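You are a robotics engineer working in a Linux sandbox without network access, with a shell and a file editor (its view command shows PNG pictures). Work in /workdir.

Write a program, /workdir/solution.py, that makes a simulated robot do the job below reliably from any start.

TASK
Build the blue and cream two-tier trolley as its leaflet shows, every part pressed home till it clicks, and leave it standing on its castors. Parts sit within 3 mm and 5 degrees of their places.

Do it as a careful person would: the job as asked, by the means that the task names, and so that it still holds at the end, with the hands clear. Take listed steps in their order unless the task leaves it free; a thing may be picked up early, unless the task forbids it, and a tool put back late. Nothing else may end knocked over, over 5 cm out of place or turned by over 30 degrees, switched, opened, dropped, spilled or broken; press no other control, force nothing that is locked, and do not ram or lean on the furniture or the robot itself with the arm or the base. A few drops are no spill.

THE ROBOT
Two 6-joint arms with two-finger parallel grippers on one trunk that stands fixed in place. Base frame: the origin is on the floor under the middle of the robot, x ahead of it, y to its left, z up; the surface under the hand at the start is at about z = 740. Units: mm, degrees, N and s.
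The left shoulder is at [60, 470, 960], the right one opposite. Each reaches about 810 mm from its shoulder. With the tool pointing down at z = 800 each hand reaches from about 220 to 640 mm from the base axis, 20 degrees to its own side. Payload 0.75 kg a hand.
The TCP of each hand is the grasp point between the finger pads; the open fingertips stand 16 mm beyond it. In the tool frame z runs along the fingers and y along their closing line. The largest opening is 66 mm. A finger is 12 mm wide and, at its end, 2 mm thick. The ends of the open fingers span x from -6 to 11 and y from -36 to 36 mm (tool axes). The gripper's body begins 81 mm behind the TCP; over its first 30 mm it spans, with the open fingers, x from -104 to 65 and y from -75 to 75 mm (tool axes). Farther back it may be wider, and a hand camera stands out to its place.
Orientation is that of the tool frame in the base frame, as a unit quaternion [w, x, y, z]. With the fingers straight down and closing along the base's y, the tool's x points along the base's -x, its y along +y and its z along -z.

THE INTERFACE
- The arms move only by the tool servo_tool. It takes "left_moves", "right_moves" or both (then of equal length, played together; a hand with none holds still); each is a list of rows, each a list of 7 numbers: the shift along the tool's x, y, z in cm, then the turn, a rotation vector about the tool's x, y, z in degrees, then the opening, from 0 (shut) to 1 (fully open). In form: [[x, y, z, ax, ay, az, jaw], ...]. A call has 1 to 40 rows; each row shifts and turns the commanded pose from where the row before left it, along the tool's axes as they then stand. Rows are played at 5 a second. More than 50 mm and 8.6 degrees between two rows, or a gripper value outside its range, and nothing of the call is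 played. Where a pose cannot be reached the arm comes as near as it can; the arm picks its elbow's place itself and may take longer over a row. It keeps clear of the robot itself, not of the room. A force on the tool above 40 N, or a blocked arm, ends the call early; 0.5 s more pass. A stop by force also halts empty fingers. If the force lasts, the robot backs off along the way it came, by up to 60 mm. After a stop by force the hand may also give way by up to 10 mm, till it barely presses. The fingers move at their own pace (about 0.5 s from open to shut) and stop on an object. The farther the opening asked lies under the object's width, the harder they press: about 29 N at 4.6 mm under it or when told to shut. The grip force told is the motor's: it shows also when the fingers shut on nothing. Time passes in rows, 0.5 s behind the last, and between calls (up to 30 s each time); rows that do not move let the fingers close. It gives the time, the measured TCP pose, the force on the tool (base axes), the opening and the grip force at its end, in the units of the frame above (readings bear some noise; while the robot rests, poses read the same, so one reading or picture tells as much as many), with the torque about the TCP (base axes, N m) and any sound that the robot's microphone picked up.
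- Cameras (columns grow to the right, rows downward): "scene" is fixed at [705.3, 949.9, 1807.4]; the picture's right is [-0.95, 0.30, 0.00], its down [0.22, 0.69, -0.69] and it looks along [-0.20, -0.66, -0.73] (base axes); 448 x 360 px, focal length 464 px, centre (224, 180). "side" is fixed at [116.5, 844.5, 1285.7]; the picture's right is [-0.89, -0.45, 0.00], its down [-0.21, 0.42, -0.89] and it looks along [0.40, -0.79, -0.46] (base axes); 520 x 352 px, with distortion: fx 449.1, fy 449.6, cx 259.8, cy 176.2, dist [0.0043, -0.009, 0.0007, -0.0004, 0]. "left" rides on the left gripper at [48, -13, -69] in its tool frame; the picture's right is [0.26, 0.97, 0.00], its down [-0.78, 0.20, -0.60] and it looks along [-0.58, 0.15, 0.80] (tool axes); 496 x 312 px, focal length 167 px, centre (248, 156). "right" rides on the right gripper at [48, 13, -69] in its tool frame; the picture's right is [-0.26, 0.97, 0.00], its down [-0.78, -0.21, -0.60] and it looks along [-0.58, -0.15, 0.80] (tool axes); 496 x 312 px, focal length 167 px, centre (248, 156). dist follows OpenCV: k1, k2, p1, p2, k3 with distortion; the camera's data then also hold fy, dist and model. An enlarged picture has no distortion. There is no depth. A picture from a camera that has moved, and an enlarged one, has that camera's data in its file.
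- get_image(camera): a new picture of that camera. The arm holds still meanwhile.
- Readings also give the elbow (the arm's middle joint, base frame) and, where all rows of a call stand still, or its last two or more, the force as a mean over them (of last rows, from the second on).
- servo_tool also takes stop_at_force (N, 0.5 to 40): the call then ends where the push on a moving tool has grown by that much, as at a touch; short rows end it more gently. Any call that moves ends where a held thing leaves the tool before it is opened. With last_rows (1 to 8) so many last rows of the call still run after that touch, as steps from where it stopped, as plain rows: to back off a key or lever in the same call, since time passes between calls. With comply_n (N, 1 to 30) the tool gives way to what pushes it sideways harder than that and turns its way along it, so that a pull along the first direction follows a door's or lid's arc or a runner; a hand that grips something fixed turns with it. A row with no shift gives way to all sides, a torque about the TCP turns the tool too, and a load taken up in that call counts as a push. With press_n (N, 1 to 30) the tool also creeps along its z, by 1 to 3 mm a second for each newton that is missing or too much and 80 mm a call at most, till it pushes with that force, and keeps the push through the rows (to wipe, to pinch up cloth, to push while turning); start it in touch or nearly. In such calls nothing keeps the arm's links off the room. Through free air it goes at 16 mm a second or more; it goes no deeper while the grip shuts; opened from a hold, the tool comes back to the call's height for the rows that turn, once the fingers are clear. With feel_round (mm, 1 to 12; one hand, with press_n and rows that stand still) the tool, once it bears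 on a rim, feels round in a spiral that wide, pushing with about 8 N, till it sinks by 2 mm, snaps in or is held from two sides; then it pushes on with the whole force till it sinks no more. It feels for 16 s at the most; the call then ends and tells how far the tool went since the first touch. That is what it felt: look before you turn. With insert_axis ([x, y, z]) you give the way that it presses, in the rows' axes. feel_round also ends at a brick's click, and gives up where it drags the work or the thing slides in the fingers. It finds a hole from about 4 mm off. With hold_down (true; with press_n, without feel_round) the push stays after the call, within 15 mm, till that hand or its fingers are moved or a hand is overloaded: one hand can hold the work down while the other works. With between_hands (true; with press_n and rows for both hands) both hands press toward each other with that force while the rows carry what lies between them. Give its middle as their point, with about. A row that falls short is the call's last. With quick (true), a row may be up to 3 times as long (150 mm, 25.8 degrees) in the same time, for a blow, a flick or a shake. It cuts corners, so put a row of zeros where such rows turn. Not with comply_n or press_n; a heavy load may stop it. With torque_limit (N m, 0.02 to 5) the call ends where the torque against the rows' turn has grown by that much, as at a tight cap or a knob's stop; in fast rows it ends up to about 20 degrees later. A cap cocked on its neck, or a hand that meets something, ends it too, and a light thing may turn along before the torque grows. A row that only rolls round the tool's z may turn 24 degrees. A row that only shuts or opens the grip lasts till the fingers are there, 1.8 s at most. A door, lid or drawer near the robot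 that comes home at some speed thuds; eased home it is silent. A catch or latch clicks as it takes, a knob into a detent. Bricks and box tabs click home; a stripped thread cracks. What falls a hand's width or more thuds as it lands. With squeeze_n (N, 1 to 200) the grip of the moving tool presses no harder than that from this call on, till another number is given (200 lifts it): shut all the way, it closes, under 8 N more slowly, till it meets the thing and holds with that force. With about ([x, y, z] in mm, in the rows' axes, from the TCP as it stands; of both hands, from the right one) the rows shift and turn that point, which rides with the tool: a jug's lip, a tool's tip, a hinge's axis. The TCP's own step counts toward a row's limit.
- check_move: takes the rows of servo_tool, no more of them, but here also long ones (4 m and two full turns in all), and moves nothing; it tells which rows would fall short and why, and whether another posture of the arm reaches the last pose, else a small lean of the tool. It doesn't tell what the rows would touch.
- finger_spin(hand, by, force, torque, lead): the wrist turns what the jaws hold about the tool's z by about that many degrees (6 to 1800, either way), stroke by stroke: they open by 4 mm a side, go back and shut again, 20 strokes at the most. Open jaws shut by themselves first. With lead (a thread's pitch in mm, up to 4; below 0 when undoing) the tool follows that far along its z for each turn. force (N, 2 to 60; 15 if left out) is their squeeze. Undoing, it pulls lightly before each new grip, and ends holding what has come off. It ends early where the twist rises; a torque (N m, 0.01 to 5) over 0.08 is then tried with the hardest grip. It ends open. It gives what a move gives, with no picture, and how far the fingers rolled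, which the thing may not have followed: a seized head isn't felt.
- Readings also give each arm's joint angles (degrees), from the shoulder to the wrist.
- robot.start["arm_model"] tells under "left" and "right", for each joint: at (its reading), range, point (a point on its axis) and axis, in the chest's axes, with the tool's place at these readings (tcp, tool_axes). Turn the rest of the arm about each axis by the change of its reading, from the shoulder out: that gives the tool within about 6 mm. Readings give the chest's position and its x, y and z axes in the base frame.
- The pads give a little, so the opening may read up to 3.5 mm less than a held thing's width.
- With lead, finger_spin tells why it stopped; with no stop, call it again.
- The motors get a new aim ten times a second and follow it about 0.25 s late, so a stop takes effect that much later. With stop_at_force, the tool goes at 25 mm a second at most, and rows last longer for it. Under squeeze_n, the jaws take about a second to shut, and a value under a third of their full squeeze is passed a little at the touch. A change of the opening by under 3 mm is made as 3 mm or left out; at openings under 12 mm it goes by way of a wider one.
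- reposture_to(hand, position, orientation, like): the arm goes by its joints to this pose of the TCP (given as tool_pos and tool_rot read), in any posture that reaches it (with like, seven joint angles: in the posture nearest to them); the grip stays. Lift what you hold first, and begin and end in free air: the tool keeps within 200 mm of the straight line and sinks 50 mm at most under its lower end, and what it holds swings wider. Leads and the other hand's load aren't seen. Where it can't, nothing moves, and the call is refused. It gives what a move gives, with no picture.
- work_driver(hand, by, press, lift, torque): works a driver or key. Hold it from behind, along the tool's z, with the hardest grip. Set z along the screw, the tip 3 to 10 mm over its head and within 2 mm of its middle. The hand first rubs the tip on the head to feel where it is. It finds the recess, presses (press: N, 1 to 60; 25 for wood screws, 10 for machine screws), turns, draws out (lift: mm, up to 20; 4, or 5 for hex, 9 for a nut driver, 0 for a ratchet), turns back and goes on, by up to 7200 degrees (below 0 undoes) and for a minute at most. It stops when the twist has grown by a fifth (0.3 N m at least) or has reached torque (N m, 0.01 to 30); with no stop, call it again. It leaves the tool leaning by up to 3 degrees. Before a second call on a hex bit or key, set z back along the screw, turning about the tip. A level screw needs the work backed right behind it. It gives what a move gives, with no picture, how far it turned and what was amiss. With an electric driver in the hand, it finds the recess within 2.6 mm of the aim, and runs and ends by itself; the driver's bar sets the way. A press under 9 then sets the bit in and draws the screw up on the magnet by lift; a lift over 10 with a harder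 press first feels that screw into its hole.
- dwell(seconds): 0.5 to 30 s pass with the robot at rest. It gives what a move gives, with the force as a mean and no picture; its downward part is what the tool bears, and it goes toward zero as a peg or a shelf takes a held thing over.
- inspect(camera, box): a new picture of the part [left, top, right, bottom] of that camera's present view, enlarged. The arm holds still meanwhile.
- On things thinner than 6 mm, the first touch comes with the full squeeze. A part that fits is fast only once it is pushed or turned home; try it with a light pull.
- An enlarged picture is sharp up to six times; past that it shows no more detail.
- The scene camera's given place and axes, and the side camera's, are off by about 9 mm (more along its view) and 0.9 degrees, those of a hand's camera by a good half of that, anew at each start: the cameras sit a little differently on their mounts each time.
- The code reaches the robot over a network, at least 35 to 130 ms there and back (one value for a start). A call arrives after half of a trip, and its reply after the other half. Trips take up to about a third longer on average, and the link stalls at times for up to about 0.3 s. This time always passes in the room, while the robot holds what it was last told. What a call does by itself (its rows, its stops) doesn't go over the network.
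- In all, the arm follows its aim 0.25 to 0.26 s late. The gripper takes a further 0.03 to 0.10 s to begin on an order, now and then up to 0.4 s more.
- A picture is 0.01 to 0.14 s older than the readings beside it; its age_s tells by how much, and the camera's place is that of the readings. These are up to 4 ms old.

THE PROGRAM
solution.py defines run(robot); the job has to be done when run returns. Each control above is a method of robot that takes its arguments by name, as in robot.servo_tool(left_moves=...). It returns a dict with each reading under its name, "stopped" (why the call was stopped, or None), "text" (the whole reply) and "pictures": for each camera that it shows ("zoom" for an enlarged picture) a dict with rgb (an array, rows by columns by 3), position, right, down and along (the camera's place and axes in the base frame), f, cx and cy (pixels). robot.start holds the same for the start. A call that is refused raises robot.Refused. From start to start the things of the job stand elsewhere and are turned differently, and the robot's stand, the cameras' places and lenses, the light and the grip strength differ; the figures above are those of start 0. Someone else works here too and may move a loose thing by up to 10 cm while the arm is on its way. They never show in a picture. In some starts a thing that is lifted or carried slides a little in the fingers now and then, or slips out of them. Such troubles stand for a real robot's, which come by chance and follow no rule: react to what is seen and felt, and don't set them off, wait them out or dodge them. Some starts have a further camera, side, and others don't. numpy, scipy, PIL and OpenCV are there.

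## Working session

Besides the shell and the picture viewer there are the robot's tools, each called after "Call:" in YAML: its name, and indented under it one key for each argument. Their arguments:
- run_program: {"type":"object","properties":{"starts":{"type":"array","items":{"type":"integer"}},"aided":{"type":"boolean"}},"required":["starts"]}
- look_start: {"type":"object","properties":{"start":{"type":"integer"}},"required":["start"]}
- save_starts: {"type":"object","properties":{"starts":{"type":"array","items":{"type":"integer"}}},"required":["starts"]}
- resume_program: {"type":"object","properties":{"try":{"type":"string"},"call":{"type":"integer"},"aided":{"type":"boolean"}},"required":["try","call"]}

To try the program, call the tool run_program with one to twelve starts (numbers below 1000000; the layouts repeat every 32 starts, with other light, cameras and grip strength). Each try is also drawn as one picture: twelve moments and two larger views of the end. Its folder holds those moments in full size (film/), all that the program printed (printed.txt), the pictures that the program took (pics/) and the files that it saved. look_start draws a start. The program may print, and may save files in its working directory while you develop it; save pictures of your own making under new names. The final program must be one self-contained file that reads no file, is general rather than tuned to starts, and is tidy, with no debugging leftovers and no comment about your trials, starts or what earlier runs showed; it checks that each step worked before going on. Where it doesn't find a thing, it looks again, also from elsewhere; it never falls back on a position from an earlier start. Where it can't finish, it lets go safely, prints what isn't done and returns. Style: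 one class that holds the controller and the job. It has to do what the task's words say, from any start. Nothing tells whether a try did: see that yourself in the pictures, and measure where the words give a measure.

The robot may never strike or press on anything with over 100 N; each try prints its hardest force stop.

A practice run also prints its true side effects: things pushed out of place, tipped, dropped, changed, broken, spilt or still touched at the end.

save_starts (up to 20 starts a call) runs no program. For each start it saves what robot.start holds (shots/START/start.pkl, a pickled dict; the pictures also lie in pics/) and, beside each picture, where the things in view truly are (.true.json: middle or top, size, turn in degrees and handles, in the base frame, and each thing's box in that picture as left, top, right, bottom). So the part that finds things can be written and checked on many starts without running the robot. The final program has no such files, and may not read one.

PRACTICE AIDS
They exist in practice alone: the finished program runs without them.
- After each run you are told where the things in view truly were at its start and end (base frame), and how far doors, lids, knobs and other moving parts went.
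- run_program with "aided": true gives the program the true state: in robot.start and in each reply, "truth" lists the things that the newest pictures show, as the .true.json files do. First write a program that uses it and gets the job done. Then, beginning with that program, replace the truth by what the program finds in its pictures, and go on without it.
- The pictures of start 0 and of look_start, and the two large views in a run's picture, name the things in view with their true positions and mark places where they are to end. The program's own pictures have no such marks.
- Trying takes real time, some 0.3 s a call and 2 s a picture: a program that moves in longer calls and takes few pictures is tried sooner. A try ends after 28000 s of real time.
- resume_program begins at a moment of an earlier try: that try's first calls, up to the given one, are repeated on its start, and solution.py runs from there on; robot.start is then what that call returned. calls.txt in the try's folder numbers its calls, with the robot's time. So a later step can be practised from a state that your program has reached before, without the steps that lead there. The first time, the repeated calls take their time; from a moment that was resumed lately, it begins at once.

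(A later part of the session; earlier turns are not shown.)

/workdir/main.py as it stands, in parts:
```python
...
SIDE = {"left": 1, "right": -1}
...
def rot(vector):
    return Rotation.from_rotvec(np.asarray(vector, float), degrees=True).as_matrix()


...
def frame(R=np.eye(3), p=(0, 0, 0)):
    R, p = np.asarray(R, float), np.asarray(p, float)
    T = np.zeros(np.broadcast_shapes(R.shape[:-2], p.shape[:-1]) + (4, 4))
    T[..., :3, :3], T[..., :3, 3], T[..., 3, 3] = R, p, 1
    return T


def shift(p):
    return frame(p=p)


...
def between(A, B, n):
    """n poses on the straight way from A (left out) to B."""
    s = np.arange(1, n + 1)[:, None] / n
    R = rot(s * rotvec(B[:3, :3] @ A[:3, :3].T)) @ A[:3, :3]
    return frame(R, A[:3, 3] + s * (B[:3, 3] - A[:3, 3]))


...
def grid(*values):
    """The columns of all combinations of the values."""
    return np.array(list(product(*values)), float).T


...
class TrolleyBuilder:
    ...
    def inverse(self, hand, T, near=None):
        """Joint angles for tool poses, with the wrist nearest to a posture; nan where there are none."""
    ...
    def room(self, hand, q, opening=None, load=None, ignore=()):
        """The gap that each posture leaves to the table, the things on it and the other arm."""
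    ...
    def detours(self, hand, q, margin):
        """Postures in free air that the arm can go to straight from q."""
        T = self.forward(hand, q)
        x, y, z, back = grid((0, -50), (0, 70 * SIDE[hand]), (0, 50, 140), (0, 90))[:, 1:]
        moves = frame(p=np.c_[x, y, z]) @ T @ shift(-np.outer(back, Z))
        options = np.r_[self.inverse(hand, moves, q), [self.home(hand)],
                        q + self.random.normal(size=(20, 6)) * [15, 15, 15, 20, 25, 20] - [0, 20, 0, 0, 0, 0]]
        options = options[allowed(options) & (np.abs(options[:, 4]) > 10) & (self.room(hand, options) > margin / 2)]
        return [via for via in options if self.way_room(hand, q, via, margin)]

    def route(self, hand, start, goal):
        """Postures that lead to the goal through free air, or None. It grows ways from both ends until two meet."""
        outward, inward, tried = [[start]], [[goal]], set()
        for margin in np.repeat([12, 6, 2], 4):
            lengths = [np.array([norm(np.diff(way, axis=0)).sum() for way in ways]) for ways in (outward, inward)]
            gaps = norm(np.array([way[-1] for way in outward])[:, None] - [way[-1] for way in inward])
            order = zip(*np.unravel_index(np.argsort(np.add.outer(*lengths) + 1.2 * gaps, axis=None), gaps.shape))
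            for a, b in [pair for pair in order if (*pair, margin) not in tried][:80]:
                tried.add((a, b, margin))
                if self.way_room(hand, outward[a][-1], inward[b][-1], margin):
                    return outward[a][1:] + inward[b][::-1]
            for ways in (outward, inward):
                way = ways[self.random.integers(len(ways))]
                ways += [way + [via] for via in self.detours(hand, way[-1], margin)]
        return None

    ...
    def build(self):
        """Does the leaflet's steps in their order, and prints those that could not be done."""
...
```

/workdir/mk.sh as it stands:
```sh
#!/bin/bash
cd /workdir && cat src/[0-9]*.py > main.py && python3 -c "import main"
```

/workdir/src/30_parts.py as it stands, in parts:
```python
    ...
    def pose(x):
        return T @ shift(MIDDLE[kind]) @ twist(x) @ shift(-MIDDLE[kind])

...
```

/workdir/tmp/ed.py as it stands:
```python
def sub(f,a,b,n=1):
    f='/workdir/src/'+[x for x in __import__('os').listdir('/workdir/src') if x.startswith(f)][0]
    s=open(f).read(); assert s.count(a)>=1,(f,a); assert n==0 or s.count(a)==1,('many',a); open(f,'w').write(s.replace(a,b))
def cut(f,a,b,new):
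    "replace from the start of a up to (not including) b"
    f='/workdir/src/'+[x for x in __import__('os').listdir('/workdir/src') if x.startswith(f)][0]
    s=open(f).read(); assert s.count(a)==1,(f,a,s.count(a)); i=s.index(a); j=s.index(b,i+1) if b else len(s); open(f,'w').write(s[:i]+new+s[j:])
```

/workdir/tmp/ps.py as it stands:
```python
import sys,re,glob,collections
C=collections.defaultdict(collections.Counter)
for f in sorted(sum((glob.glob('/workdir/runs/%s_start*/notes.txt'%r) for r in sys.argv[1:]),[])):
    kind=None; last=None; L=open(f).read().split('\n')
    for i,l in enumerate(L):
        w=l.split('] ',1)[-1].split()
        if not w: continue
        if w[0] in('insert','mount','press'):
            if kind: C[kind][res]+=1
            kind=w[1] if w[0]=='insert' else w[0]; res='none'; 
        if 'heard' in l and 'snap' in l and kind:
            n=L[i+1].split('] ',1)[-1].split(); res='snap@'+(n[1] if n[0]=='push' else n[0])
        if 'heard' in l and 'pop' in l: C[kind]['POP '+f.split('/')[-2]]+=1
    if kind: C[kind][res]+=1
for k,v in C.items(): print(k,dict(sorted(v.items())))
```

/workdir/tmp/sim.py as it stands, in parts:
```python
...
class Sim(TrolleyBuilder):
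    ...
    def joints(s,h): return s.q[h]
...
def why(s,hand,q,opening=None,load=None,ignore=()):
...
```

```bash
cd /workdir; ./py - <<'E'
from sim import *
class W(Sim):
    def route(s,hand,start,goal):
        r=super().route(hand,start,goal)
        if r is None: print('route',hand,start.round(),why(s,hand,start),goal.round(),why(s,hand,goal),[len(s.detours(hand,q,m)) for q in(start,goal) for m in(12,6,2)])
        return r
s=W(11)
try: s.build()
except Exception as e: print(e)
q=s.joints('left'); T=s.pose('left'); print(T.round(2))
for d in([-30,0,0],[0,30,0],[0,0,30],[-30,30,0],-30*T[:3,2]):
    print(np.round(d),s.room('left',s.inverse('left',between(T,shift(np.array(d)*2)@T,8))).round())
E
```

```text
route left [-59.  35.  87.   2.  65. -40.] [(1.7, 'cream', 67, 0), (6.1, 'blue tube 0', 66, 0)] [-54.  11. 136.  -9. -75.   3.] [(37.1, 'cream', 70, 0), (43.1, 'blue tube 0', 65, 0)] [0, 0, 0, 33, 37, 35]
route left [-59.  35.  87.   2.  65. -40.] [(1.7, 'cream', 67, 0), (6.1, 'blue tube 0', 66, 0)] [-15. -25. 105.   0.  85.   0.] [(181.9, 'left', 70, 0), (269.0, 'platform', 70, 0)] [0, 0, 0, 39, 39, 38]
the left hand lost its load or met something
[[ -0.94   0.34  -0.05 291.75]
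 [  0.33   0.93   0.13  86.46]
 [  0.09   0.1   -0.99 813.8 ]
 [  0.     0.     0.     1.  ]]
[-30   0   0] [ 2.  2.  2.  4.  8. 12.  5. -0.]
[ 0 30  0] [ -1.  -8. -14. -19. -23. -31. -34. -34.]
[ 0  0 30] [ -6. -13. -21. -28. -36. -43. -49. -42.]
[-30  30   0] [  2.  -1.  -7. -10.  -9.  -3.   4.  -0.]
[ 1. -4. 30.] [ -6. -13. -21. -28. -35. -43. -50. -42.]
```

```bash
cd /workdir; ./py - <<'E'
from ed import *
sub('50','''        x, y, z, back = grid((0, -50), (0, 70 * SIDE[hand]), (0, 50, 140), (0, 90))[:, 1:]
        moves = frame(p=np.c_[x, y, z]) @ T @ shift(-np.outer(back, Z))
''','''        x, y, z, back = grid((0, -50), (0, 70 * SIDE[hand]), (0, 50, 140), (0, 90))[:, 1:]
        moves = frame(p=np.c_[x, y, z]) @ T @ shift(-np.outer(back, Z))
        if margin < 10:
            moves = np.r_[moves, shift(self.random.normal(size=(30, 3)) * 35) @ T @ frame(rot(self.random.normal(size=(30, 3)) * 10))]
''')
sub('50','np.repeat([12, 6, 2], 4)','np.repeat([12, 6, 2, -2], 4)')
E
./mk.sh; ./py tmp/sim.py 11
```

```text
11 ok moves 5 stuck 0 jumps 0 12s
```

Call:
run_program:
  starts: [42,43,46,47,48,49,50,51]
  aided: true

```text
start 42: the program ran to its end; ended at 1876 s after 1280 calls; force stops 0; side effects: none; picture: runs/057_start42/film.png
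truly, at the start (base frame, mm): blue trolley tray middle [500.0, 60.0, 757.0], turned -90.0 degrees; blue castor middle [284.0, 517.0, 749.0], turned 55.0 degrees; blue castor middle [482.0, 262.0, 749.0], turned -11.0 degrees; blue castor middle [370.0, 173.0, 749.0], turned 35.0 degrees; blue castor middle [418.0, 461.0, 749.0], turned 39.0 degrees; cream tube middle [609.0, 467.0, 762.0], turned -106.0 degrees; cream tube middle [597.0, 424.0, 762.0], turned -106.0 degrees; cream tube middle [585.0, 380.0, 762.0], turned -106.0 degrees; cream tube middle [572.0, 337.0, 762.0], turned -106.0 degrees; cream trolley tray middle [514.0, -365.0, 757.0], turned -168.0 degrees; blue end cap middle [380.0, 128.0, 749.0], turned -70.0 degrees; blue end cap middle [428.0, 330.0, 749.0], turned -125.0 degrees; blue end cap middle [427.0, -133.0, 749.0], turned -94.0 degrees; blue end cap middle [315.0, 214.0, 749.0], turned -81.0 degrees; cap strip middle [320.0, 20.0, 747.0], turned -90.0 degrees; third blue castor wheel middle [347.0, 156.0, 756.0], turned to -1.9 degrees (shut 0.0, open 360.0)
truly, at the end (base frame, mm): blue trolley tray middle [441.0, 31.0, 792.0], turned -93.0 degrees; blue castor middle [369.0, 175.0, 781.0], turned -19.0 degrees; cream tube middle [369.0, 175.0, 883.0], turned -31.0 degrees; cream tube middle [528.0, 167.0, 883.0], turned 13.0 degrees; cream tube middle [354.0, -104.0, 883.0], turned 162.0 degrees; cream tube middle [513.0, -112.0, 883.0], turned -113.0 degrees; cream trolley tray middle [441.0, 31.0, 974.0], turned 87.0 degrees; blue end cap middle [513.0, -112.0, 993.0], turned -86.0 degrees; blue end cap middle [369.0, 175.0, 993.0], turned 48.0 degrees; blue end cap middle [354.0, -104.0, 993.0], turned -60.0 degrees; blue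 end cap middle [528.0, 167.0, 993.0], turned 92.0 degrees; castor block middle [345.0, 370.0, 751.0], turned -90.0 degrees; second blue castor swivel middle [370.0, 182.0, 760.0], turned to 78.3 degrees (shut 0.0, open 360.0); second blue castor wheel middle [370.0, 184.0, 753.0], turned to 714.6 degrees (shut 0.0, open 360.0)
truly, parts that move: third blue castor wheel turns from 0 (shut) to 360 (open) degrees: -1.9 at the start, -121.2 to 26.3 on the way, -121.2 at the end; third blue castor swivel turns from 0 (shut) to 360 (open) degrees: 0.3 at the start, -30.4 to 55.5 on the way, 55.4 at the end; second blue castor wheel turns from 0 (shut) to 360 (open) degrees: -1.9 at the start, -95.7 to 715.1 on the way, 714.6 at the end; second blue castor swivel turns from 0 (shut) to 360 (open) degrees: 0.3 at the start, -3.1 to 79 on the way, 78.3 at the end; fourth blue castor wheel turns from 0 (shut) to 360 (open) degrees: -2.8 at the start, -2.8 to 556.7 on the way, 522.2 at the end; fourth blue castor swivel turns from 0 (shut) to 360 (open) degrees: 0.3 at the start, -21.6 to 113.7 on the way, 104.5 at the end; first blue castor swivel turns from 0 (shut) to 360 (open) degrees: 0 at the start, -34.7 to 1.6 on the way, -34.5 at the end; first blue castor wheel turns from 0 (shut) to 360 (open) degrees: -3.5 at the start, -84.5 to -3.2 on the way, -39.6 at the end
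Trouble: the tray met something.
The trolley is built.

start 43: the program ran to its end; ended at 1685 s after 1159 calls; force stops 0; side effects: none; picture: runs/057_start43/film.png
truly, at the start (base frame, mm): blue trolley tray middle [500.0, -40.0, 757.0], turned -90.0 degrees; blue castor middle [427.0, 326.0, 752.0], turned -64.0 degrees; blue castor middle [357.0, 431.0, 749.0], turned -135.0 degrees; blue castor middle [419.0, 424.0, 749.0], turned -180.0 degrees; blue castor middle [416.0, 179.0, 749.0], turned -106.0 degrees; cream tube middle [544.0, 349.0, 762.0], turned -68.0 degrees; cream tube middle [561.0, 307.0, 762.0], turned -68.0 degrees; cream tube middle [578.0, 265.0, 762.0], turned -68.0 degrees; cream tube middle [594.0, 223.0, 762.0], turned -68.0 degrees; cream trolley tray middle [466.0, -429.0, 757.0], turned 4.0 degrees; blue end cap middle [373.0, -99.0, 749.0], turned 39.0 degrees; blue end cap middle [535.0, 137.0, 749.0], turned 21.0 degrees; blue end cap middle [411.0, 285.0, 749.0], turned -64.0 degrees; blue end cap middle [337.0, 84.0, 749.0], turned 150.0 degrees; fourth blue castor swivel middle [424.0, 199.0, 755.0], turned to -2.5 degrees (shut 0.0, open 360.0); fourth blue castor wheel middle [426.0, 205.0, 756.0], turned to -11.5 degrees (shut 0.0, open 360.0)
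truly, at the end (base frame, mm): blue trolley tray middle [443.0, -35.0, 792.0], turned -90.0 degrees; blue castor middle [363.0, 105.0, 781.0], turned -119.0 degrees; blue castor middle [523.0, -175.0, 781.0], turned -180.0 degrees; blue castor middle [364.0, -175.0, 781.0], turned -177.0 degrees; cream tube middle [363.0, 105.0, 883.0], turned 27.0 degrees; cream tube middle [522.0, 105.0, 883.0], turned 25.0 degrees; cream tube middle [364.0, -175.0, 883.0], turned 107.0 degrees; cream tube middle [523.0, -175.0, 883.0], turned -141.0 degrees; cream trolley tray middle [443.0, -35.0, 974.0], turned 90.0 degrees; blue end cap middle [364.0, -176.0, 993.0], turned -6.0 degrees; blue end cap middle [363.0, 104.0, 993.0], turned 122.0 degrees; blue end cap middle [522.0, 105.0, 993.0], turned 166.0 degrees; blue end cap middle [523.0, -175.0, 993.0], turned -84.0 degrees; castor block middle [345.0, 270.0, 751.0], turned -90.0 degrees; third blue castor swivel middle [370.0, -175.0, 760.0], turned to -0.8 degrees (shut 0.0, open 360.0); third blue castor wheel middle [372.0, -175.0, 753.0], turned to -263.1 degrees (shut 0.0, open 360.0)
truly, parts that move: fourth blue castor swivel turns from 0 (shut) to 360 (open) degrees: -2.5 at the start, -26.6 to 6.4 on the way, 6.3 at the end; fourth blue castor wheel turns from 0 (shut) to 360 (open) degrees: -11.5 at the start, -106.9 to -11.4 on the way, -106.9 at the end; second blue castor wheel turns from 0 (shut) to 360 (open) degrees: -2.4 at the start, -97.8 to -1.9 on the way, -86.3 at the end; first blue castor wheel turns from 0 (shut) to 360 (open) degrees: -1.9 at the start, -233.7 to 7.3 on the way, -233.7 at the end; second blue castor swivel turns from 0 (shut) to 360 (open) degrees: 0.1 at the start, -9.2 to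 6.1 on the way, -2.5 at the end; third blue castor wheel turns from 0 (shut) to 360 (open) degrees: -1.9 at the start, -263.1 to -1.9 on the way, -263.1 at the end; third blue castor swivel turns from 0 (shut) to 360 (open) degrees: 0.3 at the start, -14.9 to 10.4 on the way, -0.8 at the end; first blue castor swivel turns from 0 (shut) to 360 (open) degrees: -1.4 at the start, -1.4 to 83 on the way, 83 at the end
The trolley is built.

start 46: the program ran to its end; ended at 2437 s after 1779 calls; force stops 0; side effects: none; picture: runs/057_start46/film.png
truly, at the start (base frame, mm): blue trolley tray middle [500.0, -40.0, 757.0], turned -90.0 degrees; blue castor middle [412.0, 168.0, 749.0], turned 172.0 degrees; blue castor middle [422.0, 372.0, 749.0], turned 156.0 degrees; blue castor middle [390.0, 280.0, 749.0], turned -86.0 degrees; blue castor middle [290.0, 287.0, 749.0], turned 112.0 degrees; cream tube middle [587.0, 332.0, 762.0], turned -122.0 degrees; cream tube middle [564.0, 294.0, 762.0], turned -122.0 degrees; cream tube middle [540.0, 256.0, 762.0], turned -122.0 degrees; cream tube middle [516.0, 218.0, 762.0], turned -122.0 degrees; cream trolley tray middle [475.0, -372.0, 757.0], turned -84.0 degrees; blue end cap middle [371.0, 25.0, 749.0], turned 90.0 degrees; blue end cap middle [384.0, -60.0, 749.0], turned 179.0 degrees; blue end cap middle [307.0, -248.0, 749.0], turned 90.0 degrees; blue end cap middle [301.0, -350.0, 749.0], turned 41.0 degrees; cap strip middle [320.0, -80.0, 747.0], turned -90.0 degrees; fourth blue castor wheel middle [301.0, 261.0, 756.0], turned to 4.7 degrees (shut 0.0, open 360.0)
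truly, at the end (base frame, mm): blue trolley tray middle [445.0, -44.0, 792.0], turned -97.0 degrees; blue castor middle [541.0, 85.0, 781.0], turned 173.0 degrees; blue castor middle [506.0, -193.0, 781.0], turned 173.0 degrees; blue castor middle [348.0, -173.0, 781.0], turned 173.0 degrees; blue castor middle [384.0, 105.0, 781.0], turned 114.0 degrees; cream tube middle [384.0, 105.0, 883.0], turned -43.0 degrees; cream tube middle [541.0, 85.0, 883.0], turned 0.0 degrees; cream tube middle [348.0, -173.0, 883.0], turned 163.0 degrees; cream tube middle [506.0, -193.0, 883.0], turned 162.0 degrees; cream trolley tray middle [445.0, -44.0, 974.0], turned 83.0 degrees; blue end cap middle [541.0, 85.0, 993.0], turned 84.0 degrees; blue end cap middle [384.0, 105.0, 993.0], turned 18.0 degrees; blue end cap middle [506.0, -193.0, 993.0], turned -98.0 degrees; blue end cap middle [348.0, -173.0, 993.0], turned -11.0 degrees; castor block middle [343.0, 271.0, 751.0], turned -90.0 degrees; third blue castor swivel middle [355.0, -173.0, 759.0], turned to -9.9 degrees (shut 0.0, open 360.0)
truly, parts that move: fourth blue castor wheel turns from 0 (shut) to 360 (open) degrees: 4.7 at the start, -152.8 to 24.9 on the way, -95.1 at the end; first blue castor swivel turns from 0 (shut) to 360 (open) degrees: 0 at the start, -11.9 to 22.8 on the way, 9.4 at the end; first blue castor wheel turns from 0 (shut) to 360 (open) degrees: -3.5 at the start, -82.7 to -3.3 on the way, -28.1 at the end; third blue castor wheel turns from 0 (shut) to 360 (open) degrees: -1.9 at the start, -307.4 to -1.9 on the way, -307.4 at the end; fourth blue castor swivel turns from 0 (shut) to 360 (open) degrees: -0.2 at the start, -72.7 to 1 on the way, -46.6 at the end; third blue castor swivel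 turns from 0 (shut) to 360 (open) degrees: 0.3 at the start, -46.1 to 3.9 on the way, -9.9 at the end; second blue castor swivel turns from 0 (shut) to 360 (open) degrees: 0.3 at the start, -65.4 to 4.8 on the way, -62.1 at the end; second blue castor wheel turns from 0 (shut) to 360 (open) degrees: -1.9 at the start, -119.7 to -1.5 on the way, -119.7 at the end
Trouble: the cream tray didn't go onto the tubes.
Trouble: the cap has moved.
Trouble: a cap didn't click.
The trolley is built.

start 47: the program ran to its end; ended at 1913 s after 1407 calls; force stops 0; side effects: none; picture: runs/057_start47/film.png
truly, at the start (base frame, mm): blue trolley tray middle [500.0, 10.0, 757.0], turned -90.0 degrees; blue castor middle [334.0, 109.0, 749.0], turned -169.0 degrees; blue castor middle [409.0, 203.0, 752.0], turned 125.0 degrees; blue castor middle [325.0, 465.0, 749.0], turned 161.0 degrees; blue castor middle [439.0, 283.0, 749.0], turned -132.0 degrees; cream tube middle [534.0, 399.0, 762.0], turned -67.0 degrees; cream tube middle [551.0, 357.0, 762.0], turned -67.0 degrees; cream tube middle [568.0, 316.0, 762.0], turned -67.0 degrees; cream tube middle [586.0, 274.0, 762.0], turned -67.0 degrees; cream trolley tray middle [465.0, -398.0, 757.0], turned 80.0 degrees; blue end cap middle [285.0, 306.0, 749.0], turned 145.0 degrees; blue end cap middle [510.0, -198.0, 749.0], turned -94.0 degrees; blue end cap middle [332.0, 165.0, 749.0], turned 56.0 degrees; blue end cap middle [265.0, -99.0, 749.0], turned 49.0 degrees; cap strip middle [320.0, -30.0, 747.0], turned -90.0 degrees; first blue castor wheel middle [362.0, 114.0, 756.0], turned to -3.5 degrees (shut 0.0, open 360.0)
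truly, at the end (base frame, mm): blue trolley tray middle [442.0, 1.0, 792.0], turned -89.0 degrees; blue castor middle [520.0, 142.0, 781.0], turned -170.0 degrees; blue castor middle [361.0, 140.0, 781.0], turned 99.0 degrees; blue castor middle [523.0, -138.0, 781.0], turned -179.0 degrees; blue castor middle [364.0, -140.0, 781.0], turned 30.0 degrees; cream tube middle [361.0, 140.0, 883.0], turned -161.0 degrees; cream tube middle [520.0, 142.0, 883.0], turned 15.0 degrees; cream tube middle [364.0, -140.0, 883.0], turned 167.0 degrees; cream tube middle [523.0, -138.0, 883.0], turned 106.0 degrees; cream trolley tray middle [442.0, 1.0, 974.0], turned -89.0 degrees; blue end cap middle [520.0, 142.0, 993.0], turned 75.0 degrees; blue end cap middle [523.0, -138.0, 993.0], turned -89.0 degrees; blue end cap middle [361.0, 140.0, 993.0], turned 12.0 degrees; blue end cap middle [364.0, -140.0, 993.0], turned -98.0 degrees; castor block middle [345.0, 320.0, 751.0], turned -90.0 degrees; fourth blue castor swivel middle [370.0, -139.0, 760.0], turned to -152.6 degrees (shut 0.0, open 360.0)
truly, parts that move: first blue castor wheel turns from 0 (shut) to 360 (open) degrees: -3.5 at the start, -174.4 to -3.2 on the way, -174.4 at the end; second blue castor wheel turns from 0 (shut) to 360 (open) degrees: 10.5 at the start, -376.5 to 13.9 on the way, -218.9 at the end; second blue castor swivel turns from 0 (shut) to 360 (open) degrees: -1.2 at the start, -98.6 to -1.2 on the way, -65.8 at the end; first blue castor swivel turns from 0 (shut) to 360 (open) degrees: 0 at the start, -1.1 to 21.2 on the way, 15 at the end; fourth blue castor swivel turns from 0 (shut) to 360 (open) degrees: 0.3 at the start, -185.3 to 0.9 on the way, -152.6 at the end; fourth blue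 castor wheel turns from 0 (shut) to 360 (open) degrees: -2.8 at the start, -337.7 to -2.2 on the way, -275.2 at the end; third blue castor wheel turns from 0 (shut) to 360 (open) degrees: -8.9 at the start, -186.4 to -4.3 on the way, -186.4 at the end; third blue castor swivel turns from 0 (shut) to 360 (open) degrees: 1.2 at the start, -8.8 to 6.4 on the way, 5.1 at the end
Trouble: a cap didn't click.
The trolley is built.

start 48: the program ran to its end; ended at 2099 s after 1520 calls; force stops 0; side effects: none; picture: runs/057_start48/film.png
truly, at the start (base frame, mm): blue trolley tray middle [500.0, 60.0, 757.0], turned -90.0 degrees; blue castor middle [320.0, 159.0, 749.0], turned -39.0 degrees; blue castor middle [508.0, 252.0, 752.0], turned 138.0 degrees; blue castor middle [424.0, 243.0, 749.0], turned 46.0 degrees; cream tube middle [513.0, 482.0, 762.0], turned -80.0 degrees; cream tube middle [520.0, 438.0, 762.0], turned -80.0 degrees; cream tube middle [528.0, 393.0, 762.0], turned -80.0 degrees; cream tube middle [536.0, 349.0, 762.0], turned -80.0 degrees; cream trolley tray middle [419.0, -331.0, 757.0], turned 2.0 degrees; blue end cap middle [380.0, 138.0, 749.0], turned 90.0 degrees; blue end cap middle [277.0, 287.0, 749.0], turned 177.0 degrees; blue end cap middle [552.0, -119.0, 749.0], turned 77.0 degrees; blue end cap middle [338.0, 199.0, 749.0], turned 84.0 degrees; fourth blue castor wheel middle [405.0, 222.0, 756.0], turned to -2.8 degrees (shut 0.0, open 360.0); cap strip middle [320.0, 20.0, 747.0], turned -90.0 degrees; fourth blue castor swivel middle [409.0, 227.0, 755.0], turned to 0.3 degrees (shut 0.0, open 360.0)
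truly, at the end (base frame, mm): blue trolley tray middle [466.0, -34.0, 792.0], turned -92.0 degrees; blue castor middle [551.0, 102.0, 781.0], turned -170.0 degrees; blue castor middle [393.0, 109.0, 781.0], turned 147.0 degrees; blue castor middle [540.0, -177.0, 781.0], turned 178.0 degrees; cream tube middle [551.0, 102.0, 883.0], turned -167.0 degrees; cream tube middle [381.0, -171.0, 883.0], turned 43.0 degrees; cream tube middle [393.0, 109.0, 883.0], turned 80.0 degrees; cream tube middle [540.0, -177.0, 883.0], turned -52.0 degrees; cream trolley tray middle [432.0, -332.0, 757.0], turned 1.0 degrees; blue end cap middle [628.0, -359.0, 749.0], turned 56.0 degrees; blue end cap middle [277.0, 287.0, 749.0], turned 177.0 degrees; blue end cap middle [284.0, -154.0, 749.0], turned 147.0 degrees; blue end cap middle [282.0, 184.0, 749.0], turned -111.0 degrees; castor block middle [345.0, 370.0, 751.0], turned -90.0 degrees; tube rest middle [525.0, 416.0, 751.0], turned -79.0 degrees; third blue castor swivel middle [384.0, -165.0, 760.0], turned to -63.1 degrees (shut 0.0, open 360.0)
truly, parts that move: fourth blue castor wheel turns from 0 (shut) to 360 (open) degrees: -2.8 at the start, -83.8 to -2.8 on the way, -59.2 at the end; fourth blue castor swivel turns from 0 (shut) to 360 (open) degrees: 0.3 at the start, -10.2 to 11.5 on the way, 0.5 at the end; first blue castor swivel turns from 0 (shut) to 360 (open) degrees: 0 at the start, -85.1 to 13 on the way, -85.1 at the end; first blue castor wheel turns from 0 (shut) to 360 (open) degrees: -3.5 at the start, -232.8 to -3.5 on the way, -230.7 at the end; second blue castor wheel turns from 0 (shut) to 360 (open) degrees: 11.2 at the start, -266.6 to 18.8 on the way, -253.6 at the end; second blue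 castor swivel turns from 0 (shut) to 360 (open) degrees: -1.1 at the start, -126.3 to -1.1 on the way, -112.5 at the end; third blue castor wheel turns from 0 (shut) to 360 (open) degrees: -1.9 at the start, -291.9 to 2.6 on the way, -291.9 at the end; third blue castor swivel turns from 0 (shut) to 360 (open) degrees: 0.3 at the start, -67.1 to 3.3 on the way, -63.1 at the end
Trouble: the tray isn't where it was in the fingers.
Trouble: the tray isn't where it was in the fingers.
Trouble: the tray isn't where it was in the fingers.
Trouble: the tray isn't where it was in the fingers.
Trouble: the tray isn't where it was in the fingers.
Trouble: the tray isn't where it was in the fingers.
Trouble: the tray isn't where it was in the fingers.
Not done: the cream tray, pressing it home, cap 1, cap 2, cap 3, cap 4, the last check.

start 49: the program ran to its end; ended at 2146 s after 1461 calls; force stops 0; side effects: none; picture: runs/057_start49/film.png
truly, at the start (base frame, mm): blue trolley tray middle [550.0, 60.0, 757.0], turned -90.0 degrees; blue castor middle [351.0, 521.0, 749.0], turned -162.0 degrees; blue castor middle [668.0, 475.0, 749.0], turned 40.0 degrees; blue castor middle [398.0, 218.0, 752.0], turned -122.0 degrees; blue castor middle [418.0, 517.0, 749.0], turned -121.0 degrees; cream tube middle [545.0, 435.0, 762.0], turned -84.0 degrees; cream tube middle [550.0, 391.0, 762.0], turned -83.0 degrees; cream tube middle [556.0, 346.0, 762.0], turned -83.0 degrees; cream tube middle [561.0, 301.0, 762.0], turned -83.0 degrees; cream trolley tray middle [642.0, -313.0, 757.0], turned 66.0 degrees; blue end cap middle [318.0, 271.0, 749.0], turned -116.0 degrees; blue end cap middle [428.0, 126.0, 749.0], turned -44.0 degrees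; blue end cap middle [374.0, -148.0, 749.0], turned 157.0 degrees; blue end cap middle [394.0, 132.0, 749.0], turned -82.0 degrees; cap strip middle [370.0, 20.0, 747.0], turned -90.0 degrees; third blue castor swivel middle [383.0, 235.0, 752.0], turned to 3.8 degrees (shut 0.0, open 360.0)
truly, at the end (base frame, mm): blue trolley tray middle [491.0, 12.0, 792.0], turned -90.0 degrees; blue castor middle [411.0, 152.0, 781.0], turned -92.0 degrees; blue castor middle [412.0, -128.0, 781.0], turned -148.0 degrees; blue castor middle [571.0, -128.0, 781.0], turned -165.0 degrees; cream tube middle [411.0, 152.0, 883.0], turned -163.0 degrees; cream tube middle [570.0, 152.0, 883.0], turned 8.0 degrees; cream tube middle [412.0, -128.0, 883.0], turned 169.0 degrees; cream tube middle [571.0, -128.0, 883.0], turned 97.0 degrees; cream trolley tray middle [491.0, 12.0, 974.0], turned 90.0 degrees; blue end cap middle [570.0, 153.0, 993.0], turned 103.0 degrees; blue end cap middle [572.0, -127.0, 993.0], turned -100.0 degrees; blue end cap middle [413.0, -128.0, 993.0], turned -96.0 degrees; blue end cap middle [411.0, 152.0, 993.0], turned -15.0 degrees; castor block middle [395.0, 370.0, 751.0], turned -90.0 degrees; tube rest middle [552.0, 370.0, 751.0], turned -83.0 degrees; first blue castor swivel middle [417.0, 150.0, 760.0], turned to 108.9 degrees (shut 0.0, open 360.0)
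truly, parts that move: third blue castor swivel turns from 0 (shut) to 360 (open) degrees: 3.8 at the start, 3.8 to 81.1 on the way, 68.2 at the end; third blue castor wheel turns from 0 (shut) to 360 (open) degrees: 26.4 at the start, -51.8 to 28.6 on the way, -51.2 at the end; first blue castor wheel turns from 0 (shut) to 360 (open) degrees: -3.5 at the start, -101.9 to 5.6 on the way, -88.9 at the end; first blue castor swivel turns from 0 (shut) to 360 (open) degrees: 0 at the start, -5.5 to 110.5 on the way, 108.9 at the end; second blue castor wheel turns from 0 (shut) to 360 (open) degrees: 2.1 at the start, -76.1 to 505.9 on the way, 505.9 at the end; second blue castor swivel turns from 0 (shut) to 360 (open) degrees: 0 at the start, -153.1 to 0.8 on the way, -114.9 at the end; fourth blue castor wheel turns from 0 (shut) to 360 (open) degrees: -2.8 at the start, -81.5 to -2.8 on the way, -81.5 at the end; fourth blue castor swivel turns from 0 (shut) to 360 (open) degrees: 0.3 at the start, 0.3 to 19.9 on the way, 13.6 at the end
Trouble: the fingers met something.
The trolley is built.

start 50: the program ran to its end; ended at 2017 s after 1428 calls; force stops 0; side effects: none; picture: runs/057_start50/film.png
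truly, at the start (base frame, mm): blue trolley tray middle [500.0, 60.0, 757.0], turned -90.0 degrees; blue castor middle [627.0, 411.0, 749.0], turned -84.0 degrees; blue castor middle [337.0, 532.0, 749.0], turned -133.0 degrees; blue castor middle [457.0, 246.0, 749.0], turned -18.0 degrees; blue castor middle [467.0, 507.0, 749.0], turned 45.0 degrees; cream tube middle [496.0, 439.0, 762.0], turned -89.0 degrees; cream tube middle [497.0, 394.0, 762.0], turned -89.0 degrees; cream tube middle [498.0, 349.0, 762.0], turned -89.0 degrees; cream tube middle [499.0, 304.0, 762.0], turned -89.0 degrees; cream trolley tray middle [412.0, -321.0, 757.0], turned 78.0 degrees; blue end cap middle [374.0, 177.0, 749.0], turned -126.0 degrees; blue end cap middle [382.0, 106.0, 749.0], turned -176.0 degrees; blue end cap middle [309.0, 167.0, 749.0], turned -100.0 degrees; blue end cap middle [377.0, -45.0, 749.0], turned 179.0 degrees; cap strip middle [320.0, 20.0, 747.0], turned -90.0 degrees; third blue castor wheel middle [430.0, 254.0, 756.0], turned to -1.9 degrees (shut 0.0, open 360.0)
truly, at the end (base frame, mm): blue trolley tray middle [429.0, 26.0, 792.0], turned -90.0 degrees; blue castor middle [349.0, -114.0, 781.0], turned 0.0 degrees; blue castor middle [508.0, -114.0, 781.0], turned -164.0 degrees; blue castor middle [508.0, 166.0, 781.0], turned -173.0 degrees; blue castor middle [349.0, 166.0, 781.0], turned -15.0 degrees; cream tube middle [349.0, 166.0, 883.0], turned 172.0 degrees; cream tube middle [508.0, 166.0, 883.0], turned -162.0 degrees; cream tube middle [349.0, -114.0, 883.0], turned -45.0 degrees; cream tube middle [508.0, -114.0, 883.0], turned -24.0 degrees; cream trolley tray middle [429.0, 26.0, 974.0], turned -90.0 degrees; blue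 end cap middle [350.0, 166.0, 993.0], turned 21.0 degrees; blue end cap middle [349.0, -114.0, 993.0], turned 122.0 degrees; blue end cap middle [509.0, 166.0, 993.0], turned 40.0 degrees; blue end cap middle [508.0, -114.0, 993.0], turned -59.0 degrees; castor block middle [345.0, 370.0, 751.0], turned -90.0 degrees; tube rest middle [498.0, 371.0, 751.0], turned -89.0 degrees
truly, parts that move: third blue castor wheel turns from 0 (shut) to 360 (open) degrees: -1.9 at the start, -122.4 to 29.1 on the way, -62.2 at the end; third blue castor swivel turns from 0 (shut) to 360 (open) degrees: 0.3 at the start, -10.8 to 28.6 on the way, 28.6 at the end; fourth blue castor wheel turns from 0 (shut) to 360 (open) degrees: -2.8 at the start, -80.8 to 539.3 on the way, 464.9 at the end; fourth blue castor swivel turns from 0 (shut) to 360 (open) degrees: 0.3 at the start, -4.5 to 130.1 on the way, 129.9 at the end; second blue castor wheel turns from 0 (shut) to 360 (open) degrees: -1.9 at the start, -261.2 to -1.9 on the way, -246.8 at the end; second blue castor swivel turns from 0 (shut) to 360 (open) degrees: 0.3 at the start, -74.4 to 17.2 on the way, -71.4 at the end; first blue castor wheel turns from 0 (shut) to 360 (open) degrees: -3.5 at the start, -3.5 to 552.7 on the way, 378.9 at the end; first blue castor swivel turns from 0 (shut) to 360 (open) degrees: 0 at the start, -10.4 to 114.5 on the way, 114.5 at the end
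Trouble: the tray isn't where it was in the fingers.
Trouble: a cap's socket can't be reached.
The trolley is built.

start 51: the program ran to its end; ended at 1710 s after 1241 calls; force stops 0; side effects: none; picture: runs/057_start51/film.png
truly, at the start (base frame, mm): blue trolley tray middle [550.0, -140.0, 757.0], turned -90.0 degrees; blue castor middle [395.0, -42.0, 749.0], turned -108.0 degrees; blue castor middle [520.0, 63.0, 749.0], turned -127.0 degrees; blue castor middle [331.0, -16.0, 749.0], turned -46.0 degrees; blue castor middle [349.0, 330.0, 749.0], turned -142.0 degrees; cream tube middle [549.0, 276.0, 762.0], turned -70.0 degrees; cream tube middle [564.0, 233.0, 762.0], turned -70.0 degrees; cream tube middle [580.0, 191.0, 762.0], turned -70.0 degrees; cream tube middle [595.0, 149.0, 762.0], turned -70.0 degrees; cream trolley tray middle [595.0, -519.0, 757.0], turned -164.0 degrees; blue end cap middle [424.0, -214.0, 749.0], turned -1.0 degrees; blue end cap middle [432.0, -123.0, 749.0], turned -47.0 degrees; blue end cap middle [377.0, -341.0, 749.0], turned -82.0 degrees; blue end cap middle [664.0, -98.0, 749.0], turned 8.0 degrees; cap strip middle [370.0, -180.0, 747.0], turned -90.0 degrees; fourth blue castor wheel middle [371.0, 348.0, 756.0], turned to -2.8 degrees (shut 0.0, open 360.0)
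truly, at the end (base frame, mm): blue trolley tray middle [479.0, -112.0, 792.0], turned -92.0 degrees; blue castor middle [404.0, 30.0, 781.0], turned 165.0 degrees; blue castor middle [562.0, 26.0, 781.0], turned 178.0 degrees; blue castor middle [555.0, -254.0, 781.0], turned 177.0 degrees; cream tube middle [404.0, 30.0, 883.0], turned -20.0 degrees; cream tube middle [562.0, 26.0, 883.0], turned 23.0 degrees; cream tube middle [396.0, -250.0, 883.0], turned 102.0 degrees; cream tube middle [555.0, -254.0, 883.0], turned 95.0 degrees; cream trolley tray middle [479.0, -112.0, 974.0], turned -92.0 degrees; blue end cap middle [396.0, -250.0, 993.0], turned -85.0 degrees; blue end cap middle [403.0, 30.0, 993.0], turned 115.0 degrees; blue end cap middle [555.0, -254.0, 993.0], turned -90.0 degrees; blue end cap middle [562.0, 26.0, 993.0], turned 90.0 degrees; second blue castor swivel middle [389.0, -249.0, 760.0], turned to 167.7 degrees (shut 0.0, open 360.0); second blue castor wheel middle [387.0, -249.0, 753.0], turned to 600.5 degrees (shut 0.0, open 360.0); cap strip middle [359.0, -180.0, 747.0], turned -97.0 degrees
truly, parts that move: fourth blue castor wheel turns from 0 (shut) to 360 (open) degrees: -2.8 at the start, -155.2 to -2.8 on the way, -155.2 at the end; third blue castor wheel turns from 0 (shut) to 360 (open) degrees: -1.9 at the start, -127.1 to -1.6 on the way, -126.4 at the end; third blue castor swivel turns from 0 (shut) to 360 (open) degrees: 0.3 at the start, -2.8 to 15.6 on the way, 13.9 at the end; first blue castor wheel turns from 0 (shut) to 360 (open) degrees: -3.5 at the start, -166.6 to -3.2 on the way, -165.3 at the end; first blue castor swivel turns from 0 (shut) to 360 (open) degrees: 0 at the start, -11.8 to 7.3 on the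 way, 3.3 at the end; second blue castor wheel turns from 0 (shut) to 360 (open) degrees: -1.9 at the start, -85.1 to 600.5 on the way, 600.5 at the end; second blue castor swivel turns from 0 (shut) to 360 (open) degrees: 0.3 at the start, 0.1 to 185.9 on the way, 167.7 at the end; fourth blue castor swivel turns from 0 (shut) to 360 (open) degrees: 0.3 at the start, -1.9 to 11 on the way, 9 at the end
The trolley is built.
```

```bash
cd /workdir; grep -vE "REFUSED|thing|\] tube |tray (blue|cream)" runs/057_start48/notes.txt | awk '/MARK tube 4/{f=1} f' | cut -c1-150 | head -16; echo; grep -vE "REFUSED|thing|\] tube |tray (blue|cream)" runs/057_start50/notes.txt | awk '/MARK tube 4/{f=1} /MARK the cream/{f=0} f' | cut -c1-150 | head -9; echo;  grep -vE "REFUSED|thing|\] tube |tray (blue|cream)" runs/057_start42/notes.txt | awk '/MARK tube 4/{f=1} /MARK the cream/{f=0} f' | cut -c1-150 | head -12; grep -E "depths|mount" runs/057_start46/notes.txt | cut -c1-130
```

```text
[1021 t1423 v180] MARK tube 4 8
[1031 t1436 v182] cream grip 41 11.41 [ 7.99 38.8  95.89  0.25 68.    3.63]
[1033 t1437 v183] last look tray (39, np.float64(1.348109991527508), array([-0.21, -0.25,  2.5 ]))
[1039 t1447 v183] took wall [1.6]
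[1042 t1451 v184] in hand 22 1.3 [ 0.59  0.56 -2.3 ] [0.95 0.1  0.42]
[1046 t1457 v185] mount 7.38 [ 49.64  22.61  76.34  15.47  59.5  135.31]
[1051 t1464 v186] TROUBLE the tray isn't where it was in the fingers
[1107 t1540 v198] cream grip 7 11.44 [ 7.97 39.14 95.18  0.33 68.37  3.79]
[1109 t1541 v199] last look tray (40, np.float64(2.3330707413698875), array([ 0.25, -0.09,  2.27]))
[1113 t1549 v199] took wall [1.6]
[1116 t1554 v200] in hand 23 1.31 [-0.61 -0.05 -0.08] [-0.1  -0.03 -0.04]
[1120 t1559 v201] mount 7.59 [ 49.64  22.55  76.28  15.09  59.86 135.52]
[1125 t1566 v202] TROUBLE the tray isn't where it was in the fingers
[1178 t1636 v214] cream grip 7 11.52 [ 7.93 38.97 95.54  0.08 68.2   3.35]
[1180 t1638 v215] last look tray (39, np.float64(1.3523705088994973), array([-0.37,  0.15,  2.33]))
[1187 t1649 v215] took wall [1.6]

[912 t1312 v154] MARK tube 4 8
[922 t1327 v156] cream grip 40 17.86 [ 24.45  46.26  79.58 -19.62  71.09 139.33]
[924 t1328 v157] last look tray (92, np.float64(5.339149363613274), array([-0.15, -0.15,  2.62]))
[931 t1340 v157] took wall [1.6]
[934 t1344 v158] TROUBLE the tray isn't where it was in the fingers
[989 t1419 v170] cream grip 6 17.78 [ 24.5   46.31  79.48 -19.69  71.08 139.14]
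[991 t1420 v171] last look tray (92, np.float64(5.344284744414409), array([-0.01,  0.23,  2.58]))
[998 t1432 v171] took wall [1.6]
[1001 t1436 v172] in hand 52 2.32 [ 0.62  1.55 -1.9 ] [1.39 0.02 0.28]

[843 t1249 v145] MARK tube 4 8
[853 t1263 v147] cream grip 12 15.86 [23.71 35.21 97.92 -1.72 36.65 16.38]
[855 t1264 v148] last look tray (78, np.float64(4.34242961114974), array([0.5 , 0.42, 2.27]))
[862 t1276 v148] took wall [1.6]
[865 t1280 v149] in hand 36 1.35 [ 0.67  0.58 -1.73] [ 0.8  -0.21  0.18]
[869 t1286 v150] mount 13.13 [ 54.95  39.65  43.62   6.18  87.9  -30.72]
[873 t1290 v151] in hand 36 0.35 [ 0.04 -0.    0.61] [-0.2   0.59 -0.18]
[878 t1300 v152] in hand 35 1.35 [-0.03  0.08 -0.13] [ 0.07 -0.25  0.02]
[878 t1300 v152] depths [3.02 1.76 6.18 4.92]
[884 t1311 v153] in hand 37 1.35 [ 0.11 -0.13 -0.69] [-0.   -0.25  0.17]
[888 t1316 v154] mount 13.14 [ 54.77  39.62  43.6    6.37  87.96 -30.92]
[892 t1320 v155] in hand 35 1.35 [0.02 0.03 0.71] [-0.09  0.5  -0.1 ]
[1009 t1406 v177] mount 11.65 [ 51.84  33.64  53.73   8.36  86.94 141.5 ]
[1023 t1427 v179] depths [ 0.67 -2.29  1.04 -1.92]
[1034 t1444 v181] mount 12.35 [ 51.44  34.71  51.9    8.35  87.63 142.32]
[1048 t1466 v183] depths [ 0.98 -2.79  7.17  3.4 ]
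[1059 t1485 v185] mount 13.64 [ 51.64  36.25  49.06   7.64  89.88 143.47]
[1073 t1507 v187] depths [ 0.38 -1.59  0.94 -1.03]
[1084 t1525 v189] mount 14.05 [ 51.66  35.13  51.14   7.92  88.46 143.57]
[1098 t1547 v191] depths [3.28 3.71 4.34 4.77]
[1171 t1649 v206] mount 6.38 [ 50.94  32.22  56.43  11.13  81.96 -37.84]
[1184 t1668 v208] depths [ 6.74  5.94 16.03 15.22]
```

```bash
cd /workdir; ./py tmp/ps.py 057; ./py tmp/ps2.py 057
```

```text
castor {'snap@16': 21, 'snap@22': 1, 'snap@27': 1, 'snap@9': 9}
tube {'none': 10, 'snap@14': 10, 'snap@9': 22}
mount {'none': 23}
press {'none': 7, 'snap@14': 4, 'snap@9': 3}
cap {'none': 16, 'snap@9': 28}
castor 32 of 32 hook z ok: pct [-12.9 -12.8 -10.8  -8.4  -8.2  -7.7]
  before snap [1.4, 1.5, 1.5, 1.8, 2.1, 2.2, 2.2, 2.2]
tube 32 of 41 hook z ok: pct [-10.5  -8.4  -7.   -5.3  -5.2  -5. ]
  before snap [0.2, 0.2, 0.4, 1.0, 1.1, 1.3, 1.6, 1.7]
  X 057_43 661 ['3', '9'] [ 1.9 -1.1 -3.6] []
  X 057_46 731 ['3', '7'] [ 4.4 -1.6  0.1] []
  X 057_46 752 ['3', '7'] [ 5.1  3.3 10.7] []
  X 057_46 775 ['3', '6'] [6.3 0.3 2.9] []
  X 057_47 631 ['3', '9'] [ 2.7 -1.7 -3.6] []
  X 057_47 654 ['3', '9'] [ 2.3  0.1 -3.4] []
  X 057_48 925 ['0', '8'] [ 1.  -5.6  4.7] []
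  X 057_48 965 ['0', '2'] [ 0.2 -2.3 -1.2] []
  X 057_50 862 ['0', '7'] [7.1 1.7 1.2] []
cap 28 of 43 hook z ok: pct [-9.5 -8.8 -7.9 -7.4 -7.1 -7. ]
  before snap []
  X 057_46 1439 ['2', '5'] [-4.8 -0.6 -7. ] [1.3, 0.9, 0.5]
  X 057_46 1463 ['2', '4'] [-4.3 -0.9 -6.9] [1.2, 0.8, 0.1]
  X 057_46 1489 ['2', '2'] [-2.7 -1.6 -7.5] [0.5, 0.1, -0.0]
  X 057_46 1515 ['2', '2'] [-2.5 -1.2 -7.1] [1.0, 0.6, 0.5]
  X 057_46 1541 ['2', '1'] [-2.6 -3.1 -6.5] [1.9, 1.4, 1.0]
  X 057_46 1561 ['2', '2'] [-1.7 -2.  -7.4] [0.6, 0.3, -0.1]
  X 057_47 1057 ['2', '4'] [-1.6 -2.3 -4.8] [3.7, 3.4, 3.2]
  X 057_47 1084 ['2', '4'] [-2.4 -1.8 -4.9] [3.1, 2.7, 2.6]
  X 057_47 1110 ['2', '4'] [-2.8 -1.6 -5. ] [3.3, 3.0, 2.8]
  X 057_47 1133 ['2', '4'] [-1.8 -0.7 -5.1] [3.4, 3.2, 2.9]
  X 057_47 1157 ['2', '4'] [-3.2 -1.4 -5.4] [3.1, 2.8, 2.6]
  X 057_47 1179 ['2', '4'] [-2.4 -2.9 -5.3] [3.3, 2.6, 2.4]
  X 057_50 1121 ['1', '17'] [-3.5  1.8 -8. ] [0.3, 0.3, 0.1]
  X 057_50 1147 ['1', '16'] [-4.9  0.7 -4.6] [4.0, 3.9, -3.0]
  X 057_50 1169 ['1', '17'] [-5.7 -2.1 -3. ] []
```

```bash
cd /workdir; ls; wc -l src/*.py; cat mk.sh rep.sh
```

```text
__pycache__
core.py
core3.py
dev.py
devb.py
final.py
main.py
main_053.py
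mk.sh
mont.py
pics
py
rep.sh
runs
shots
show.py
sil.py
sims.sh
solution.py
src
src_052
src_053
src_055
start0
tmp
truth.py
vis0.py
   239 src/10_math.py
   131 src/20_pattern.py
   407 src/30_parts.py
   365 src/50_control.py
   447 src/60_survey.py
   797 src/70_handle.py
     3 src/90_run.py
  2389 total
#!/bin/bash
cd /workdir && cat src/[0-9]*.py > main.py && python3 -c "import main"
#!/bin/bash
# rep.sh RUN [regex] [width]
for d in /workdir/runs/$1_start*; do echo "== $(basename $d)"; grep -E "${2:-TROUBLE|Error|real}" $d/notes.txt | cut -c1-${3:-110}; done
```

```bash
cd /workdir; cat src/90_run.py
```

```text
def run(robot):
    TrolleyBuilder(robot).build()
```

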